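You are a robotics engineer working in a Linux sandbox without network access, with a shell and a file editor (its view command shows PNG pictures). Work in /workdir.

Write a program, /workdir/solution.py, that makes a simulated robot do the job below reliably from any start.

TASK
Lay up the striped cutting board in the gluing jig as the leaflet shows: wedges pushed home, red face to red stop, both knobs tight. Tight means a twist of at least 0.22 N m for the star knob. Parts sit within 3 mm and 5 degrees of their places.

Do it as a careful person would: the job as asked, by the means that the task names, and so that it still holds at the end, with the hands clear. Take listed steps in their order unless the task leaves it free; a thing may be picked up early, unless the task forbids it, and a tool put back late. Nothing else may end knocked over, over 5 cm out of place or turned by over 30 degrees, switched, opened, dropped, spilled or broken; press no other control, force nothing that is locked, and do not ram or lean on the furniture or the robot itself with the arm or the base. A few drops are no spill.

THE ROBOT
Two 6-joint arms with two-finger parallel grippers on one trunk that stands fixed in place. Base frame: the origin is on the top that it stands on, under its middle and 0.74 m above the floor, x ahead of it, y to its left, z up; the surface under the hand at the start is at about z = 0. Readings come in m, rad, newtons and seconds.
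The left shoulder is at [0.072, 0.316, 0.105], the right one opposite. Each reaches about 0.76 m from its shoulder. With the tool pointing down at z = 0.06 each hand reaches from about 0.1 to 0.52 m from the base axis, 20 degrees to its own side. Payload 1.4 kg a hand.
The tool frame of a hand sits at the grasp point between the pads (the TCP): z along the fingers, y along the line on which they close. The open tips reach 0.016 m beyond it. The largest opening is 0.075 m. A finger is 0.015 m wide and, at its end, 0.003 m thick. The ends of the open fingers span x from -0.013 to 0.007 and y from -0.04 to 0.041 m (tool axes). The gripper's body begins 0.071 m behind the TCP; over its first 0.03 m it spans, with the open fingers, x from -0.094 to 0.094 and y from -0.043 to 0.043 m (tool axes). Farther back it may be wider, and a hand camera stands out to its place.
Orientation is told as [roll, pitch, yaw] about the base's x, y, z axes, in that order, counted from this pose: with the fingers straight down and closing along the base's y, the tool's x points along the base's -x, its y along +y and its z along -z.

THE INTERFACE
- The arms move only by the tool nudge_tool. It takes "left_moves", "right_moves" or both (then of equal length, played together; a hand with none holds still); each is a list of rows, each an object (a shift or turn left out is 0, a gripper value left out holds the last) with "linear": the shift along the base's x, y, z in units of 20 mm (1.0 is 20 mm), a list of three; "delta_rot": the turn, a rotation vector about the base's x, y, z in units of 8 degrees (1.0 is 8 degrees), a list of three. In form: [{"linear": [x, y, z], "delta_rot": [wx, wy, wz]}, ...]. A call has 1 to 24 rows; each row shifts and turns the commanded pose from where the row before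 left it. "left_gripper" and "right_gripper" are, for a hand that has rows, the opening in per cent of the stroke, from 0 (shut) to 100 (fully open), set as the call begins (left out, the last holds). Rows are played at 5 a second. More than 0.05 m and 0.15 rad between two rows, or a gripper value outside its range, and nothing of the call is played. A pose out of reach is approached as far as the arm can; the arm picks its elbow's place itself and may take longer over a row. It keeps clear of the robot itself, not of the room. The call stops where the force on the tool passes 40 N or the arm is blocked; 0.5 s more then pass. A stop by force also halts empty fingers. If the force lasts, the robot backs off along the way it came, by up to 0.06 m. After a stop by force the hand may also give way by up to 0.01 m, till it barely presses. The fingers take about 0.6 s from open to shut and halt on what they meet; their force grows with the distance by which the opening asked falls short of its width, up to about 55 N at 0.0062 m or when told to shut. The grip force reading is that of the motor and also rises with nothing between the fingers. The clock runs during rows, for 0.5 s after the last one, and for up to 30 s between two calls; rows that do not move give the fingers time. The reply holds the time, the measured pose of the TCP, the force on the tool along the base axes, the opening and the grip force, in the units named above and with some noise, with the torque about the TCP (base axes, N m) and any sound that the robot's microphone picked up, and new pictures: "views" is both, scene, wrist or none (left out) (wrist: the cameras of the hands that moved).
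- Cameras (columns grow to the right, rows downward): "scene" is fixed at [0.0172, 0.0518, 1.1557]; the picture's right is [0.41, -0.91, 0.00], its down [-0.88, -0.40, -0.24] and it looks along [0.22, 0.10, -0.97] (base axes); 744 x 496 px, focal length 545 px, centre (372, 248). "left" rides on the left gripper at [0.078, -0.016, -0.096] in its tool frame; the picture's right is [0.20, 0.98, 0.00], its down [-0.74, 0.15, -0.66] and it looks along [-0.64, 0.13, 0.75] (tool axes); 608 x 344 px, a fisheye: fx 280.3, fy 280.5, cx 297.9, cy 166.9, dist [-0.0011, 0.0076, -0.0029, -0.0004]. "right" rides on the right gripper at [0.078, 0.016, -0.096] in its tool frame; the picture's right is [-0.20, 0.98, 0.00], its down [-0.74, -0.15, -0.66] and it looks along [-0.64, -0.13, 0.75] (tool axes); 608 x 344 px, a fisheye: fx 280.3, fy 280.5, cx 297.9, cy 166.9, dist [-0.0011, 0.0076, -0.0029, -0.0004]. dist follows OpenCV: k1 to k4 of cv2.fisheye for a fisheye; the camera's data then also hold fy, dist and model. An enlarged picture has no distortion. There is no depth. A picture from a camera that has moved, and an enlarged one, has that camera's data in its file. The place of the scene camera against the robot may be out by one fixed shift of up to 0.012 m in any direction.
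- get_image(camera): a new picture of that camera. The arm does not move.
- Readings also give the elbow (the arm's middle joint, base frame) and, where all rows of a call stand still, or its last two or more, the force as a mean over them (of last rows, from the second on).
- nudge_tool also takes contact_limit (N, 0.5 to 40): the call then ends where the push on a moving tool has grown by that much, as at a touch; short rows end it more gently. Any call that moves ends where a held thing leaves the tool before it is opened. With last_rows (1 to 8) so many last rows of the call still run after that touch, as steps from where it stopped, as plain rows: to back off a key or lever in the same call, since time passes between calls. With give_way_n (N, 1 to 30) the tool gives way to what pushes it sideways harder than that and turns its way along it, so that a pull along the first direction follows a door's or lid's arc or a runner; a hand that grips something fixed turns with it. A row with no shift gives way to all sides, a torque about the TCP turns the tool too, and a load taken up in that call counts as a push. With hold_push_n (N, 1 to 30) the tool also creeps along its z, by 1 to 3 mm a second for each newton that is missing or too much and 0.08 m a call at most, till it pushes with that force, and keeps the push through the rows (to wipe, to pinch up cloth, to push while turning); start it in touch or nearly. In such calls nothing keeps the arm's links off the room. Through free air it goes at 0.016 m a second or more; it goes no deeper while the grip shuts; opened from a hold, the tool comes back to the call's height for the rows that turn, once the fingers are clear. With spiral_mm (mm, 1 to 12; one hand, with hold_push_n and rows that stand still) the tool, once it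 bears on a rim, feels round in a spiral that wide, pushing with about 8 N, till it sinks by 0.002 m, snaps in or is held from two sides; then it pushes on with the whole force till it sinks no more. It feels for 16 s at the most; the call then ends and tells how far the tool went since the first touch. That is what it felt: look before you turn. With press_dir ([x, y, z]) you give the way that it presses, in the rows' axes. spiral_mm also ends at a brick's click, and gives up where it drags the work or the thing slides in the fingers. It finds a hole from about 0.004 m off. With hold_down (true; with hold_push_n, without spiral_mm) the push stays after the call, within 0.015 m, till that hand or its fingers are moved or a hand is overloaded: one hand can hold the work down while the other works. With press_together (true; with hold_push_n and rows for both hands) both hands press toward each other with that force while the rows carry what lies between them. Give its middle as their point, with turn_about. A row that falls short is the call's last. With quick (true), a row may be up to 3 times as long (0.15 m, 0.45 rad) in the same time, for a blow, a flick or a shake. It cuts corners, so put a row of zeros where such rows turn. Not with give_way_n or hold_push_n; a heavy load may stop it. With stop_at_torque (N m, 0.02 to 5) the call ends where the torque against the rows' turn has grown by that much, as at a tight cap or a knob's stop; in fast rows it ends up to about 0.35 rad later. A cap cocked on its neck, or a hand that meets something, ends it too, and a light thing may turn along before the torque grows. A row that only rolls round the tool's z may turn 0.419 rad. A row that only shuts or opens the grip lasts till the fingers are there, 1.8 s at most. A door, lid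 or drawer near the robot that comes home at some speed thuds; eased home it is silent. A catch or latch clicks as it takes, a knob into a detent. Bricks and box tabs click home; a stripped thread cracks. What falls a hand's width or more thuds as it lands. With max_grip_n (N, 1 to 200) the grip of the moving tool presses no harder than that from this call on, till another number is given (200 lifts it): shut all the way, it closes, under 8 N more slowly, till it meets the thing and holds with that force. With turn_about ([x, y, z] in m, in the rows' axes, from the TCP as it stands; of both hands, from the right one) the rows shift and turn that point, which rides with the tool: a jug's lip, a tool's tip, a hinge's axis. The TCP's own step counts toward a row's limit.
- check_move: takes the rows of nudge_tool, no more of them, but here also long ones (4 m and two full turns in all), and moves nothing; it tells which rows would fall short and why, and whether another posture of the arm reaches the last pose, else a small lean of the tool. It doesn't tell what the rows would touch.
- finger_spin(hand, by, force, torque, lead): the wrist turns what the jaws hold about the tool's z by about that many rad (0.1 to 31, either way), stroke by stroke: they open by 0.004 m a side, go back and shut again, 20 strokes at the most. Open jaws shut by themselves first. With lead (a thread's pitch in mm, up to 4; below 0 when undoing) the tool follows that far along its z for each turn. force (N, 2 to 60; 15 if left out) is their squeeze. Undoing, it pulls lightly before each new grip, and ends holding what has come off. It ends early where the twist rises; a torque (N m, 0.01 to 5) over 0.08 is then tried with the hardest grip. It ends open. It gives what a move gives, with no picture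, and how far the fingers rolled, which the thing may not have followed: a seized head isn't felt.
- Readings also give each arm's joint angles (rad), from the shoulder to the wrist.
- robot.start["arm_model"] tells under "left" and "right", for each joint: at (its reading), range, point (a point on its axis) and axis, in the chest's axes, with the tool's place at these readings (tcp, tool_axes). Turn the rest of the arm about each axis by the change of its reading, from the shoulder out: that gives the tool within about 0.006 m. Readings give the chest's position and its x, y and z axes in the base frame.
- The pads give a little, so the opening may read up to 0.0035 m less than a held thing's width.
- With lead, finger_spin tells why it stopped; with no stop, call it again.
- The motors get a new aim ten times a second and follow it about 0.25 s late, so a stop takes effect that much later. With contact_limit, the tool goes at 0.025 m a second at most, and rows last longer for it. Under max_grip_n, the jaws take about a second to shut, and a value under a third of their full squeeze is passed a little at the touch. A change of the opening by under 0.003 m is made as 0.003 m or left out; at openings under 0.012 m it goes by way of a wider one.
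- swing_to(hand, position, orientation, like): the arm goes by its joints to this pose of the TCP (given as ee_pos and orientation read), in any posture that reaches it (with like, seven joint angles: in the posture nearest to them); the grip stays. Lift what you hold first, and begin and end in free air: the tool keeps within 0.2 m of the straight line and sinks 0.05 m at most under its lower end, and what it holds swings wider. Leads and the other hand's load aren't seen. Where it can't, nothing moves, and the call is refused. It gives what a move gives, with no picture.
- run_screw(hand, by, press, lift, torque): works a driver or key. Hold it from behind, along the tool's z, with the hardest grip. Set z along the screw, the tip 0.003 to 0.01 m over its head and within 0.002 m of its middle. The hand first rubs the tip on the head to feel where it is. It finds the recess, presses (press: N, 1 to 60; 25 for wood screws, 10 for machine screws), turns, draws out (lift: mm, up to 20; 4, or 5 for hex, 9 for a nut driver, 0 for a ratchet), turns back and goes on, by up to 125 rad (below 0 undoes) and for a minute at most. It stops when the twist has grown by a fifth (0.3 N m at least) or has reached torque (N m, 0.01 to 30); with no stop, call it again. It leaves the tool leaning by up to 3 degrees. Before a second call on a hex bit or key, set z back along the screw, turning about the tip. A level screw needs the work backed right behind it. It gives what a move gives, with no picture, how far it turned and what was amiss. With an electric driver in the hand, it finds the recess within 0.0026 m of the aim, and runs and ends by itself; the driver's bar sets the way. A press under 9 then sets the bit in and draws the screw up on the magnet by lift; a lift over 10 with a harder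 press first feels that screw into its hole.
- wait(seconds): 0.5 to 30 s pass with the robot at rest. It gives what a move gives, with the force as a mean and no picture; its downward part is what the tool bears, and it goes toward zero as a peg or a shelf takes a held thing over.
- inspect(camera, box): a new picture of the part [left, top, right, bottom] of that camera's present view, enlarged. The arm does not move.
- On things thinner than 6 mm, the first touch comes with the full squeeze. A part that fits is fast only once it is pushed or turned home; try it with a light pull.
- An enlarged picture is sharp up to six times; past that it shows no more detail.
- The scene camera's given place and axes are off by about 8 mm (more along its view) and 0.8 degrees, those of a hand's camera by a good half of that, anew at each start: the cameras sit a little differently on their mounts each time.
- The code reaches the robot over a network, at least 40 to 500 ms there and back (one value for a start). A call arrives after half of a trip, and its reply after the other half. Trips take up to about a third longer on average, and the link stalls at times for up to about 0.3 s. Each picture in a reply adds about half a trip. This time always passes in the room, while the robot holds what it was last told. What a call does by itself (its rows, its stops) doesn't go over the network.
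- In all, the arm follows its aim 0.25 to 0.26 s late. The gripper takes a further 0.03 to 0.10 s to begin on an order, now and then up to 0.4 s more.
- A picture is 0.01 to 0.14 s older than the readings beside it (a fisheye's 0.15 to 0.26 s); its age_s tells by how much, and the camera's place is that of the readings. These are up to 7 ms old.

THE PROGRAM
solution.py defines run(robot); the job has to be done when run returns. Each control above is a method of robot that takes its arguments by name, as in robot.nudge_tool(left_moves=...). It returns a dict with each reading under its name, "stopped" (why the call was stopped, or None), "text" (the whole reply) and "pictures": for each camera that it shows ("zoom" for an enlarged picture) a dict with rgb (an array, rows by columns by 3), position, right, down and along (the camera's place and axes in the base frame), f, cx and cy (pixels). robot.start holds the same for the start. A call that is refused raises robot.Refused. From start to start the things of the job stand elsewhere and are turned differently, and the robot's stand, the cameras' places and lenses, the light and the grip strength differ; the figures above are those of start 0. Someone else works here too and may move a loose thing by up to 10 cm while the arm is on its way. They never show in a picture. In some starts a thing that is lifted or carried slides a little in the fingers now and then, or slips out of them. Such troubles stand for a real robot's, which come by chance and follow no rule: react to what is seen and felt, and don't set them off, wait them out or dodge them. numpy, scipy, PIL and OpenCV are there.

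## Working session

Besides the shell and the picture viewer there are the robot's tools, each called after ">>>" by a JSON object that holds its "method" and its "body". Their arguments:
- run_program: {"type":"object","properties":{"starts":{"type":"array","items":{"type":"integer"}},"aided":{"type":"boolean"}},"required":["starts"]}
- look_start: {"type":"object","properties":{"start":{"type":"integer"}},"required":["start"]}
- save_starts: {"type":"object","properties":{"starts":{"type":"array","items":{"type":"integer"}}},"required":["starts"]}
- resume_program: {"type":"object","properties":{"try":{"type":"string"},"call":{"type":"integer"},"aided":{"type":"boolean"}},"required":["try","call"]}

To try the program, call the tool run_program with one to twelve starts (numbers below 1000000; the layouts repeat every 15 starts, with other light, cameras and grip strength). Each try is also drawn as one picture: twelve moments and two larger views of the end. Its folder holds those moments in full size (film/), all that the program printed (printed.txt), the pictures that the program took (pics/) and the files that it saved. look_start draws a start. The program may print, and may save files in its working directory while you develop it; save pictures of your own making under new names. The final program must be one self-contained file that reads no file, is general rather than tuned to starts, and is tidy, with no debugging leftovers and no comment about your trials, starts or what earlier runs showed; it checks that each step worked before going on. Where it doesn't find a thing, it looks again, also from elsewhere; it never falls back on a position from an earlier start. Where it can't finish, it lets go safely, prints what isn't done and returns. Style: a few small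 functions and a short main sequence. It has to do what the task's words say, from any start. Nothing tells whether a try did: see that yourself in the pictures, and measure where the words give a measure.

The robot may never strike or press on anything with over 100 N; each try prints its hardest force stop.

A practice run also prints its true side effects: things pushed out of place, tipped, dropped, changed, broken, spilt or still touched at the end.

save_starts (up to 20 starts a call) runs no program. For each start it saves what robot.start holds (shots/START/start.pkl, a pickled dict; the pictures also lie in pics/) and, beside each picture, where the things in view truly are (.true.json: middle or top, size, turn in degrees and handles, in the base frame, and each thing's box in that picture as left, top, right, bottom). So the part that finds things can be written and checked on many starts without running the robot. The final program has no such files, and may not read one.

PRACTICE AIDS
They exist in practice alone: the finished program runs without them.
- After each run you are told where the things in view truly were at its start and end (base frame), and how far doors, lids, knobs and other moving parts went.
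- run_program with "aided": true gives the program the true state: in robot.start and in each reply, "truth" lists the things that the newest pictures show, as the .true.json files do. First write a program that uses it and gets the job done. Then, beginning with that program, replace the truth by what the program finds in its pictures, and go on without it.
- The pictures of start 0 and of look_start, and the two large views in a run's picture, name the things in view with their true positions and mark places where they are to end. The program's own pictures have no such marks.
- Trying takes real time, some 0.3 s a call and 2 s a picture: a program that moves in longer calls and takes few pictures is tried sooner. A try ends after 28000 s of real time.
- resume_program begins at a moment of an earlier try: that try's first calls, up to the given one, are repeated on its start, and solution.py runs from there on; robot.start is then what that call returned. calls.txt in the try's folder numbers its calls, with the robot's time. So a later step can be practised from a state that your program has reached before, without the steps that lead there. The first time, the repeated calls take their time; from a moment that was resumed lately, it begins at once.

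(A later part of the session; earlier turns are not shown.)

```bash
cd /workdir && wc -l src/* && ps aux --sort=-%cpu | head -8
```

```text
  214 src/c1.py
  433 src/c2.py
  160 src/c3.py
  183 src/c4.py
  599 src/c5.py
 1589 total
USER       PID %CPU %MEM    VSZ   RSS TTY      STAT START   TIME COMMAND
root      4802  0.3  0.0      0     0 ?        I    Dec30   2:26 [kdamond.0]
root         1  0.2  0.3  66040 14148 ?        S<Ll Dec30   3:57 /process_api --firecracker-init --addr 0.0.0.0:2024 --max-ws-buffer-size 32768 --block-local-connections --log-vsock-port 5002 --control-vsock-port 5001 --listen-vsock-port 2024 --tcp-readiness-only --auth-required
root        15  0.0  0.0      0     0 ?        I    Dec30   0:09 [rcu_preempt]
root     19760  0.0  0.0      0     0 ?        I    08:01   0:00 [kworker/0:1-virtio_vsock]
root        43  0.0  0.0      0     0 ?        SN   Dec30   0:07 [khugepaged]
root     20450  0.0  0.0      0     0 ?        I    08:32   0:00 [kworker/1:1-virtio_vsock]
```

```bash
cd /workdir && cat src/c5*
```

```text
# ---------------------------------------------------------------- finding

LOOKOUTS = {'left': [lookout(*view) for view in ((.4, -1), (-.1, -1), (-.5, -1), (-.8, 1), (-.3, 1), (.2, 1), (.7, 1))],
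            'right': [np.array([.5, .1, -.2, -.1, 1.05, -1.9])]
            + [lookout(*view) for view in ((.4, 1), (-.1, 1), (.9, -1), (.5, -1), (.2, -1))]}


def seat_camera(arm):
    """Learn from its view of the fingers how the camera sits on the hand."""
    picture, own = arm.look(), Thing(arm.filter, 'fingers', fingers(round(arm.gap, 1)))
    own.put(pose(), [.1] * 3 + [.001] * 3, arm)
    bare = copy.copy(picture)
    bare.mask_hand([palm(round(arm.gap))])
    bare.measure(own, least=.7)
    picture.mask_hand([own.shape, palm(round(arm.gap))])
    return picture


def far_looks(arm):
    """Pictures from those of the arm's lookouts that have room."""
    for q in LOOKOUTS[arm.side]:
        if arm.side == 'left' or arm.leeway(q, arm.obstacles(), least=60) > 50:
            arm.travel(q)
            yield seat_camera(arm)
    arm.park()


def close_looks(room, point):
    """Pictures of a place from three sides, taken by the nearer hand."""
    arm = min(room.arms, key=lambda arm: norm(point - arm.base[:3, 3]))
    x, y = point[:2] - arm.base[:2, 3]
    spot = pose(*arm.base[:2, 3], rz=np.arctan2(y, x)) @ pose(np.clip(np.hypot(x, y), 230, 470))
    arm.other.park()
    for turn in RANDOM.normal((-1.1, 0, 1.1), .15):
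        views = [arm.above(spot @ pose(rz=turn * share) @ pose(-back) @ DOWN, height)
                 for share in (1, .6, .3) for height in (145, 190) for back in (100, 50, 0)]
        arm.travel(views[arm.first_free(views, arm.obstacles())])
        yield arm.look()


def survey(room):
    """Look over the bench with both hands and find the things on it."""
    pictures = []
    for arm in room.arms:
        arm.rise(45)
    for arm in room.arms:
        for picture in far_looks(arm):
            pictures.append(picture)
            if room.all('jig'):
                room.follow(picture, room.jig)
            elif len(pictures) >= 4:
                room.discover(pictures, ['jig'])
        if not room.all('jig'):
            raise Trouble('the jig is not to be seen')
        room.discover(pictures, ['leaflet'])
    room.discover(pictures, WANTED)
    room.top = ConvexHull(np.concatenate([apply(thing.T, thing.shape.corners)[:, :2] for thing in room.things]
                                         + [[arm.base[:2, 3] for arm in room.arms]])).equations


def find(room, part):
    """Look for a part that is not where it was: close to the best guess, and failing that all over the bench."""
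    for attempt, least in enumerate((.68, .66, .64, .6)):
        if attempt == 2:
            room.right.park()
            room.hunt([*far_looks(room.left), *far_looks(room.right)], part, room.jig.middle, 650)
        pictures = list(close_looks(room, part.middle))
        for picture in pictures:
            room.refresh(picture, part)
        if room.hunt(pictures, part, part.middle, 250) > least:
            return
    raise Trouble(f'the {part.kind} is not to be seen')


# ---------------------------------------------------------------- taking and putting down

DROP = {'wedge': 32, 'caul': 58, 'knob': 32}
Hold = collections.namedtuple('Hold', 'cost reach seat width fits')
Plan = collections.namedtuple('Plan', 'cost arm hold gap tool way_in')


@functools.cache
def holds(kind):
    """The ways to hold a part, the best first.  The tool's pose on the part is reach at first, and seat once the
    pads have turned the part square to them; fits tells whether it can be fitted in that hold."""
    slants = list(itertools.product((0, 10, 20, 32, 45), (0, 11) if kind == 'knob' else (0, 11, 22, 32)))
    if kind == 'knob':
        spots = [(0, pose(z=24), 37.2, True), (3, pose(z=28), 37.2, False), (4, pose(z=26, rz=np.pi / 6), 40, False)]
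    elif kind == 'wedge':
        spots = [(2 * (k % 2) + (60 - z) / 8, pose(z=z, rz=k * np.pi / 2), 30 + 8 * (k % 2), k == 0 and z == 60)
                 for k in range(4) for z in (60, 45)]
    else:
        best, height, width, thickness = (-57, 23, 32, 25) if kind == 'caul' else (22, 27, STRIPS[kind], 30)
        on_side = pose(z=thickness / 2, rx=np.pi / 2) @ pose(z=13 + width / 7)
        spots = [(abs(x) / 5, pose(best + x, z=height), width, True) for x in (0, 10)]
        spots += [((x / 40) ** 2 + extra, pose(x) @ T, across, False) for x in (0, -25, 25, -50, 50, -75, 75, -95, 95)
                  for extra, T, across in ((0, pose(z=height), width), (5, on_side, thickness))]
    if not SHAPES[kind].long:
        slants += [(lean, 0) for lean in (52, 60, 70, 90, 112, 135, 142, 150, 180)]
    slants, found = sorted({(a * lean, b * roll) for lean, roll in slants for a in (1, -1) for b in (1, -1)}), []
    for (cost, T, width, fits), (lean, roll) in itertools.product(spots, slants):
        reach, seat = [T @ pose(z=-10, rx=r * DEG) @ pose(ry=lean * DEG) @ pose(z=10) @ DOWN for r in (roll, 0)]
        found.append(Hold(cost + abs(lean) / 8 + abs(roll) / 4, reach, seat, width, fits and abs(lean) <= (32 if kind == 'knob' else 10)))
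    return sorted(found, key=lambda hold: hold.cost)


def best_opening(arm, T, width, obstacles):
    """The leeway of the open hand at T, and the gap that gives it."""
    q = arm.solve(T, .05)
    if q is None or arm.solve(pose(z=30) @ T, .02) is None:
        return -1, 0
    obstacles = obstacles + [(BENCH, pose(z=-3))]
    return max((arm.leeway(q, obstacles, gap, least=10), gap) for gap in np.minimum(width + np.array([28, 18, 11, 6]), 75))


def fitting_place(arm, part, seat):
    """The way round in which a part that is held like this can be brought to its place in the jig, or None."""
    reach = lambda P, z: arm.solve(pose(z=z) @ arm.room.jig.T @ P @ seat, .08)
    options = [P for P in likenesses(part.kind, part.place) if P[2, 2] > .9 and arm.side == 'left'
               and reach(P, 0) is not None and reach(P, DROP.get(part.kind, 20)) is not None]
    return min(options, key=lambda P: abs(reach(P, 0)[5]), default=None)


def plan_grasp(arms, part, T, most=np.inf, shunned=(), liked=()):
    """The best way to take a part that lies at T, with the tool rather near the liked poses than near the shunned.
    A way that needs a second grasp before fitting costs over 25."""
    best, alike = Plan(most, *[None] * 5), likenesses(part.kind, T)
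    near = lambda tool, others: sum((apart(tool, other) < (22, .3)).all() for other in others)
    for hold, arm in itertools.product(holds(part.kind), arms):
        ways = [U for U in alike if (U @ hold.reach)[2, 2] < -.6] if hold.cost < best.cost else []
        direct = ways and hold.fits and fitting_place(arm, part, hold.seat) is not None
        cost = hold.cost + (0 if direct else 25 + (arm.side == 'right'))
        for U in ways if cost < best.cost else ():
            tool, across = U @ hold.reach, (U @ hold.seat)[:3, 1]
            leeway, gap = best_opening(arm, tool, hold.width, arm.obstacles([part]) + [(part.shape, U)])
            if leeway > 1:
                total = (cost + max(8 - leeway, 0) ** 2 / 2 + abs(arm.solve(tool)[5]) / 2 + 2 * (arm.solve(tool, .15) is None)
                         + 3 * near(tool, shunned) ** 2 + 5 * (len(liked) - near(tool, liked)))
                if total < best.cost:
                    best = Plan(total, arm, hold, gap, tool, unit((0, 0, 1) - across * across[2]))
    return best


def upright(part):
    """The part's pose if it stands upright on the bench, else None."""
    T = max(likenesses(part.kind, part.T), key=lambda U: U[2, 2])
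    return pose(*T[:2, 3], rz=np.arctan2(T[1, 0], T[0, 0])) if -8 < T[2, 3] < 4 and T[2, 2] > .994 else None


def still_there(room, picture, part):
    """Look whether a part lies as it did, or stands upright not far from there."""
    T, along = upright(part), 50 if part.shape.long else 3
    part.put(*((part.T, (along, 3, 3, .03, .03, .03)) if T is None else (T, (along, 2.5, .3, .003, .003, .04))))
    return picture.measure(part, room.things, .65) or T is not None and room.seek([picture], part, part.middle, 130, .45)


def approach(room, part):
    """Bring an open hand close over the part, looking at it twice on the way; returns the plan for the grasp."""
    for _ in range(6):
        plan = plan_grasp(room.arms, part, part.T, shunned=part.tried)
        arm = plan.arm
        if arm is None:
            raise Trouble(f'no hand can get at the {part.kind}')
        part.tried.append(plan.tool)
        arm.other.park()
        arm.grip(75)
        arm.travel(arm.above(plan.tool, 90))
        for height in (90, 30):
            picture = arm.look()
            room.refresh(picture, part)
            if not still_there(room, picture, part):
                raise Trouble(f'the {part.kind} is gone')
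            before, plan = plan, plan_grasp([arm], part, part.T, shunned=part.tried[:-1], liked=[plan.tool])
            if plan.arm is None or (apart(plan.tool, before.tool) > (height / 3, .4)).any():
                break
            if height < 90:
                return plan
            low = pose(*30 * plan.way_in) @ plan.tool
            if arm.leeway(arm.solve(low, -.1), arm.obstacles()) < 8:
                arm.grip(plan.gap)
            arm.move(low)
        arm.rise(50)
    raise Trouble(f'the {part.kind} is not seen well')


def check_hold(arm, along=8):
    """Look where the held part sits in the hand; it may have slid."""
    part, picture = arm.held, arm.look()
    for least, (shift, turn) in itertools.product((.8, .68, .55), ((2, .03), (7, .15))):
        part.put(part.local, (along if part.shape.long else shift, .7, shift, .01, turn, .007), arm)
        if picture.measure(part, arm.room.things, least):
            return picture
    raise Trouble(f'the {part.kind} is not in the hand as it should be')


def pick(room, part):
    """Take the part and lift it; returns the arm that has it."""
    _, arm, hold, gap, T, way_in = approach(room, part)
    arm.grip(gap)
    arm.settle(pose(*24 * way_in) @ T, (2.5, 1.5, 2), at=pose(z=TIP))
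    arm.move(T, step=6)
    if (arm.T - T)[2, 3] < 10:
        arm.settle(T, (5, 5, 3), (4, 4, 4), tries=2)
    if (arm.T - T)[2, 3] > 6:
        raise Trouble(f'a finger has landed on something at the {part.kind}')
    arm.grip(0)
    if not -4.5 < arm.gap - hold.width < 2.5:
        raise Trouble(f'the fingers have missed the {part.kind}')
    part.put(pose(*(inv(arm.T) @ T)[:3, 3] * (1, 0, 1)) @ inv(hold.seat), np.zeros(6), arm)
    arm.held = part
    arm.rise(80)
    if part.kind == 'cherry' and (arm.gap > 28.4) != (hold.width > 29):  # only the fingers can tell its two widths apart
        part.put(part.local @ pose(z=15, rx=np.pi / 2) @ pose(z=-15), np.zeros(6), arm)
    check_hold(arm, 40)
    part.tried.clear()
    return arm


def way_back(tool):
    """The poses by which a hand that lies on its side draws its lower finger out from under a part."""
    x, y = -unit(tool[:2, 2])
    return [pose(x * back, y * back, up) @ tool for back, up in ((30, 0), (55, 18), (65, 55)) if abs(tool[2, 1]) > .5]


def release(arm, extra):
    """Open the fingers a little and draw them out."""
    part = arm.held
    part.put(part.T, (3, 3, 2, .02, .02, .03))
    arm.held = None
    arm.grip(arm.gap + extra)
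    backward = way_back(arm.tool(arm.goal))
    if backward:
        arm.move(*backward, step=4)
    else:
        arm.relax()
    arm.rise(90)
    arm.grip(75)


def resting_pose(arm, seat, righted):
    """A pose on the bench for the part that is held in this seat: upright as nearly as the hand allows, or else with
    the fingers straight down.  A long part that is held on its side only needs to be rolled past its tipping point."""
    shape, axis = arm.held.shape, unit(np.cross(seat[:3, 2], (0, 0, -1)))
    on_side = shape.long and abs(seat[2, 1]) > .7
    least = on_side * max(np.arctan2(2 * shape.high[1], shape.high[2]) - 15 * DEG, 18 * DEG)
    for angle in np.arange(least if righted else np.arccos(-seat[2, 2].clip(-1, 1)), 4, .02):
        T = pose(0, 0, 0, *angle * axis)
        T[2, 3] = -apply(T, shape.corners)[:, 2].min()
        if not righted or clearance([(piece, T @ seat) for piece in hand(arm.gap, arm.sign)], [(BENCH, pose())]) > 3 - 7 * on_side:
            break
    return T @ seat @ arm.held.local


def free_spot(arm, righted):
    """A bare spot on the bench where the held part can be put down, if possible for the left hand to take and fit."""
    room, part, options = arm.room, arm.held, []
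    seats = [inv(U) for U in likenesses(part.kind, part.local)]
    rests = [resting_pose(arm, seat, righted) for seat in seats if seat[2, 2] < min(other[2, 2] for other in seats) + .5]
    obstacles = arm.obstacles()
    has_room = lambda q: q is not None and arm.leeway(q, obstacles, arm.gap + 10, least=8) > 7
    for x, y, turn in RANDOM.uniform((110, -400, -np.pi), (500, 600, np.pi), (40000, 3)):
        if len(options) < 200 and (room.top @ (x, y, 1)).max() < -20:
            spot = pose(x, y, rz=turn)
            T = spot @ rests[RANDOM.integers(len(rests))]
            q = arm.solve(T @ inv(part.local), .1)
            space = 0 if q is None else clearance([(part.shape, T)], obstacles + [(LIMBS[0], arm.base)], 45)
            options += [(space - norm((T - part.T)[:2, 3]) / 40, spot, T)] * int(space > 12 and has_room(q))
    for most, (_, spot, T) in itertools.product((3, 20, 60), sorted(options, key=lambda option: -option[0])):
        tool = T @ inv(part.local)
        if (all(has_room(arm.solve(U)) for U in (*way_back(tool), pose(z=28) @ tool)) and has_room(arm.solve(arm.above(tool, 80)))
                and plan_grasp(room.arms, part, spot, most).arm):
            return T
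    if righted:
        return free_spot(arm, False)
    raise Trouble(f'there is no room to put down the {part.kind}')


def put_down(arm):
    """Put the held part on a free spot, pressing it lightly so that it does not fall."""
    part, spot = arm.held, free_spot(arm, True)
    arm.travel(arm.above(spot @ inv(part.local), 80))
    with contextlib.suppress(Trouble):
        arm.room.refresh(check_hold(arm))
    with contextlib.suppress(Trouble):
        arm.move(*[pose(z=z) @ spot @ inv(part.local) for z in (28, -5)], step=6)
    release(arm, 15)


def fetch(room, part):
    """Get the part into the left hand, by way of the bench if need be; returns its place, the right way round."""
    for _ in range(4):
        arm = pick(room, part)
        seat = inv(part.local)
        place = fitting_place(arm, part, seat)
        if place is not None and any((apart(hold.seat, seat) < (11, .2)).all() for hold in holds(part.kind) if hold.fits):
            return place
        put_down(arm)
        if upright(part) is None:
            find(room, part)
    raise Trouble(f'the {part.kind} does not come into the right hold')


# ---------------------------------------------------------------- fitting

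def carrying(arm, P):
    """The tool's pose that puts the held part at P in the jig."""
    return arm.room.jig.T @ P @ inv(arm.held.local)


def look_at_work(arm):
    """Measure the held part and the jig in one picture."""
    if not check_hold(arm).measure(arm.room.jig, arm.room.things, .4):
        raise Trouble('the jig is not seen')


def hover(arm, P, height):
    """Bring the held part this high over P in the jig, and take a fresh look at both."""
    arm.travel(arm.above(carrying(arm, P), height + 45))
    arm.move(arm.above(carrying(arm, P), height))
    look_at_work(arm)


def bring(arm, P, shifts, turns=(1, 1, 1), point=0):
    """Settle the held part at P in the jig, with these tolerances for a point along its length."""
    arm.settle(carrying(arm, P), shifts, turns, arm.held.local @ pose(point))


def expect(arm, P, most):
    """Make sure that the held part has come down to P, rather than landed on something."""
    if (arm.T - carrying(arm, P))[2, 3] > most:
        raise Trouble(f'the {arm.held.kind} has caught on something')


def lies_near(room, part, shifts, turns):
    """Whether the part is believed to lie within these shifts (mm) and turns (degrees) of its place."""
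    misses = [twist(inv(room.jig.T @ part.place) @ U) for U in likenesses(part.kind, part.T)]
    return (np.abs(misses) < np.r_[shifts, np.multiply(turns, DEG)]).all(1).any()


def misplacement(picture, part, place, spread):
    """Measure how far a part lies from a place in the jig, along that place's axes."""
    room = picture.arm.room
    picture.measure(room.jig, room.things, .4)
    part.put(place, spread, room.jig)
    if not picture.measure(part, room.things):
        raise Trouble(f'the {part.kind} is not where it was put')
    return twist(inv(place) @ part.local)


def inspect(room, part, place, spread):
    """Look at a part in the jig from close by; returns how far it lies from this place."""
    arm = room.left
    turn = np.arctan2(*arm.T[1::-1, 0])
    views = [arm.above(pose(*part.middle, rz=turn + more) @ pose(-back) @ DOWN, 100)
             for back in ((80, 40, 0) if part.shape.long else (20, 0)) for more in (np.pi, 0, 2.5, -2.5)]
    arm.travel(views[arm.first_free(views, arm.obstacles())])
    return misplacement(arm.look(), part, place, spread)


def demand(part, miss, shift=2.8, turn=3):
    if norm(miss[:3]) > shift or norm(miss[3:]) > turn * DEG:
        raise Trouble(f'the {part.kind} lies {norm(miss[:3]):.1f} mm and {norm(miss[3:]) / DEG:.1f} degrees off its place')


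def lower_strip(room, strip):
    """Lower one end between the rails, slide it up to its rail, and lower the other end."""
    arm, place = room.left, pose(-10) @ fetch(room, strip)
    tilted = lambda inset, height, tilt: place @ pose(120 - inset, 0, height, ry=tilt * DEG) @ pose(-120)
    hover(arm, tilted(7, 12, 5), 21)
    bring(arm, tilted(7, 12, 5), (2, 2, 2), (1, 1, .7))
    arm.move(*[carrying(arm, tilted(*way)) for way in ((7, 1, 5), (-8, 1, 5), (-7, -1, -1), (-1, -3, 0))], step=3)
    release(arm, 7)
    demand(strip, inspect(room, strip, place, (3, 2.5, 2.5, .02, .025, .015)) * (0, 0, 1, 0, 1, 0), 2.8, 1.3)


def push_strip(room, strip):
    """Push a strip toward the fence with the side of the shut fingers, low enough not to tip it."""
    arm, width = room.left, STRIPS[strip.kind]
    start, end = apply(inv(room.jig.T), strip.middle)[0] - width / 2 - 8, strip.place[0, 3] - width / 2 + 7
    tips = [lambda x, y=y, lean=lean, turn=turn: room.jig.T @ pose(x, y * np.sign(turn), PLATE + 7, ry=-lean * DEG) @ pose(z=TIP, rz=turn) @ DOWN
            for y, lean in ((0, 10), (10, 10), (21, 10), (21, 6), (21, 2)) for turn in np.array([1, -1]) * np.sign(arm.q[5]) * np.pi / 2]
    tip = tips[arm.first_free([tip(start) for tip in tips], arm.obstacles([strip]), 0)]
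    arm.grip(0)
    arm.travel(arm.above(tip(start), 75))
    arm.settle(pose(z=30) @ tip(start), (2, 2, 1.5), at=pose(z=TIP))
    arm.move(tip(start), tip(end), step=4)
    arm.move(tip(end - 15))
    arm.rise(80)
    arm.grip(75)


def lay_strip(room, strip):
    if not lies_near(room, strip, (4, 30, 3), (6, 1.3, 5)):
        lower_strip(room, strip)
    for _ in range(3):
        push_strip(room, strip)
        miss = inspect(room, strip, strip.place, (1, 3, 2, .02, .02, .02))
        if abs(miss[1]) + 100 * abs(miss[5]) < 2.5:
            break
    demand(strip, miss)


JAMMED = (.4, 2, 3, .02, .005, .005)


def drive_wedge(room, wedge):
    """Slide a wedge down the slope of its stop, and push it in until it is as deep as the leaflet shows."""
    arm, place = room.left, fetch(room, wedge)
    at = lambda x, z: pose(x, 0, z) @ place
    hover(arm, at(1, 31), 10)
    bring(arm, at(1, 31), (1, 1, 2))
    arm.move(*[carrying(arm, at(*way)) for way in ((1, 21.5), (-4, 21), (-3, 14), (-.5, 7))], step=3)
    expect(arm, at(0, 7), 6)
    look_at_work(arm)
    bring(arm, at(-.5, 7), (3, .5, 4), (.7, 2, 2))
    goal = carrying(arm, at(0, -5))
    for _ in range(4):
        arm.move(goal, step=3)
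        arm.relax()
        held = wedge.local
        try:
            proud = misplacement(arm.look(), wedge, place, JAMMED)[2]
        finally:
            wedge.put(held, np.zeros(6), arm)
        if proud < 1:
            break
        goal = pose(z=-min(2.5 * proud, 6)) @ goal
    release(arm, 16)


def set_wedge(room, wedge):
    if not lies_near(room, wedge, (2.5, 2.5, 2.5), (3, 3, 3)):
        drive_wedge(room, wedge)
    demand(wedge, inspect(room, wedge, wedge.place, JAMMED), 3.2)


def thread_caul(room, caul):
    """Put the near hole over its stud, then swing the far hole over the other stud while lowering the caul."""
    arm, place = room.left, fetch(room, caul)
    over = lambda depth, tilt, swing=0: (place @ pose(-HOLE_X, 0, STUD_TOP - STRIP_TOP - depth, rz=swing * DEG)
                                         @ pose(ry=-tilt * DEG) @ pose(HOLE_X))
    hover(arm, over(-7, 1.5), 6)
    bring(arm, over(-5, 1.5), (.7, .7, 2), (1, .7, .4), -HOLE_X)
    arm.move(*[carrying(arm, over(*way)) for way in ((3, 1.5), (6, 1.5, 1.5), (9, 1.5, -1.5), (12, 1, 1), (15, 0))], step=3)
    expect(arm, over(15, 0), 7)
    for depth in (30, 53):
        arm.move(carrying(arm, over(depth, 0)), step=3)
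        expect(arm, over(depth, 0), 8)
    release(arm, 16)


def lay_caul(room, caul):
    if not lies_near(room, caul, (3, 3, 2.5), (3, 1.5, 2)):
        thread_caul(room, caul)
    demand(caul, inspect(room, caul, caul.place, (1, 1, 3, .03, .02, .01)))


def onto_stud(room, knob):
    """Lower a knob over its stud, trying here and there for the bore, until it rests on the thread."""
    arm, place = room.left, fetch(room, knob)
    over = lambda height, radius=0, angle=0: pose(radius * np.cos(angle), radius * np.sin(angle), STUD_TOP - CAUL_TOP + height) @ place
    sunk = lambda: (arm.T - carrying(arm, over(0)))[2, 3] < -2.2
    hover(arm, over(7), 6)
    for attempt in range(8):
        aside = over(0, 1.5 * (attempt > 1), 2.4 * attempt)
        bring(arm, pose(z=4) @ aside, (.6, .6, 1.5), (1, 1, 5))
        arm.move(carrying(arm, pose(z=-5) @ aside), step=2)
        print('knob at', attempt, twist(inv(over(0)) @ inv(room.jig.T) @ knob.T))
        if not sunk():
            arm.move(*[carrying(arm, over(-6, 2.5, angle)) for angle in np.linspace(0, 4 * np.pi, 20)], step=2)
            print('knob at circ', twist(inv(over(0)) @ inv(room.jig.T) @ knob.T))
        if sunk():
            break
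        arm.move(carrying(arm, over(12)), step=4)
        look_at_work(arm)
    expect(arm, over(0), -2)
    arm.move(carrying(arm, over(-20)), step=3)
    expect(arm, over(-20), 6)
    arm.relax()
    arm.grip(54)
    arm.held = None
    knob.put(over(-20), (.3, .3, 3, .005, .005, .05), room.jig)


def turning_way(arm, knob, tool):
    """The hand's lean and the two ends of a stroke, in degrees, with which there is reach and room at a knob."""
    free = lambda T: arm.solve(T, .08) is not None and arm.leeway(arm.solve(T), arm.obstacles([knob]), 54) > 3
    for (first, last), lean in itertools.product(((60, -60), (60, 0), (0, -60)), (0, -10, 10, -20, -32)):
        if all(free(tool(lean, turn)) for turn in range(last, first + 1, 30)):
            return lean, first, last
    raise Trouble('there is no room to turn the knob')


def tighten(room, knob):
    """Turn a knob clockwise, stroke by stroke, until it has gone on some way against well over the twist asked."""
    arm, felt = room.left, [0]
    tool = lambda lean, turn: room.jig.T @ knob.place @ pose(z=14, rz=turn * DEG) @ pose(ry=lean * DEG) @ pose(z=10) @ DOWN
    lean, first, last = turning_way(arm, knob, tool)
    print('way', (lean, first, last))
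    if apart(arm.T, tool(lean, 0))[0] > 25:
        arm.grip(54)
        arm.travel(arm.above(tool(lean, first), 50))
    for _ in range(3300 // (first - last)):
        arm.move(tool(lean, first + 5), tool(lean, first), step=35)
        idle, turn = np.clip(arm.moment, .05, .25), first
        arm.settle(tool(lean, first), (5, 4, 4), (3, 3, 3))
        arm.grip(0)
        while turn > last and min(felt[-3:]) < .26:
            if not 33 < arm.gap < 40:
                raise Trouble('the fingers have missed the knob')
            turn = max(turn - (60 if felt[-1] < .1 else 10), last)
            arm.move(pose(z=-1) @ tool(lean, turn), step=35)
            felt.append(arm.moment - idle)
            print('   turn', turn, arm.moment, arm.gap, idle)
        arm.relax()
        arm.grip(54)
        if min(felt[-3:]) >= .26:
            return
    raise Trouble('the knob does not get tight')


def screw_on(room, knob):
    outward = -(inv(room.jig.T @ knob.place) @ room.left.base)[:2, 3]
    knob.place = knob.place @ pose(rz=np.arctan2(outward[1], outward[0]))
    if not lies_near(room, knob, (4, 4, 18), (12, 12, 31)):
        onto_stud(room, knob)
    tighten(room, knob)
    room.left.rise(80)
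    room.left.grip(75)
    demand(knob, inspect(room, knob, pose(z=-1.5) @ knob.place, (.3, .3, 3, .005, .005, .3)) * (0, 0, 1, 0, 0, 0), 3.5)


# ---------------------------------------------------------------- the job

def steps():
    """Each part's kind, its place in the jig and how it is fitted, in the leaflet's order."""
    widths = np.array([STRIPS[wood] for wood in LAY_UP])
    return ([(wood, pose(x, 0, PLATE, rz=np.pi / 2), lay_strip) for wood, x in zip(LAY_UP, widths / 2 - np.cumsum(widths))]
            + [('wedge', pose(-155, y, PLATE + 12), set_wedge) for y in (STOP_Y, -STOP_Y)]
            + [('caul', pose(np.mean(STUD_X), 0, STRIP_TOP), lay_caul)]
            + [('knob', pose(x, 0, CAUL_TOP), screw_on) for x in STUD_X[::-1]])


def let_go(arm):
    """Empty a hand and lift it clear, putting down what it holds."""
    arm.relax()
    if arm.dropped():
        arm.held.put(pose(*arm.held.middle[:2], rz=np.arctan2(*arm.held.T[1::-1, 0])), np.zeros(6))
        arm.held = None
    if not arm.held and arm.gap > 8:
        arm.grip(arm.gap + 8)
    if arm.T[2, 3] < 135:
        arm.rise(min(145 - arm.T[2, 3], 90))
    if arm.held:
        put_down(arm)
    arm.grip(75)


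def easiest(room, kind, place):
    """The loose part of this kind to go on with: one that lies on the jig, or else the one that is easiest to take."""
    for part in room.loose(kind):
        part.place = place
        if room.jig.shape.distances(apply(inv(room.jig.T) @ part.T, part.shape.feelers) * (1, 1, 0) + (0, 0, 9)).min() < -8:
            return part
    return min(room.loose(kind), key=lambda part: plan_grasp(room.arms, part, part.T, shunned=part.tried).cost)


def fit(room, kind, place, method):
    """Fit a part of this kind; after a mishap, find it again and start over."""
    for attempt in range(8):
        try:
            if attempt:
                for arm in room.arms:
                    let_go(arm)
                find(room, part)
            part = easiest(room, kind, place)
            method(room, part)
            return room.fitted.append(part)
        except Trouble as trouble:
            print(f'Trying again: {trouble}.')
    raise Trouble(f'the {kind} does not get into its place')


def run(robot):
    room = Room(robot)
    try:
        survey(room)
        for step in steps():
            fit(room, *step)
    except Trouble as trouble:
        print(f'Giving up: {trouble}. Not fitted:', ', '.join(step[0] for step in steps()[len(room.fitted):]))
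        for arm in room.arms:
            with contextlib.suppress(Trouble):
                let_go(arm)
    for arm in room.arms:
        with contextlib.suppress(Trouble):
            arm.park()
```

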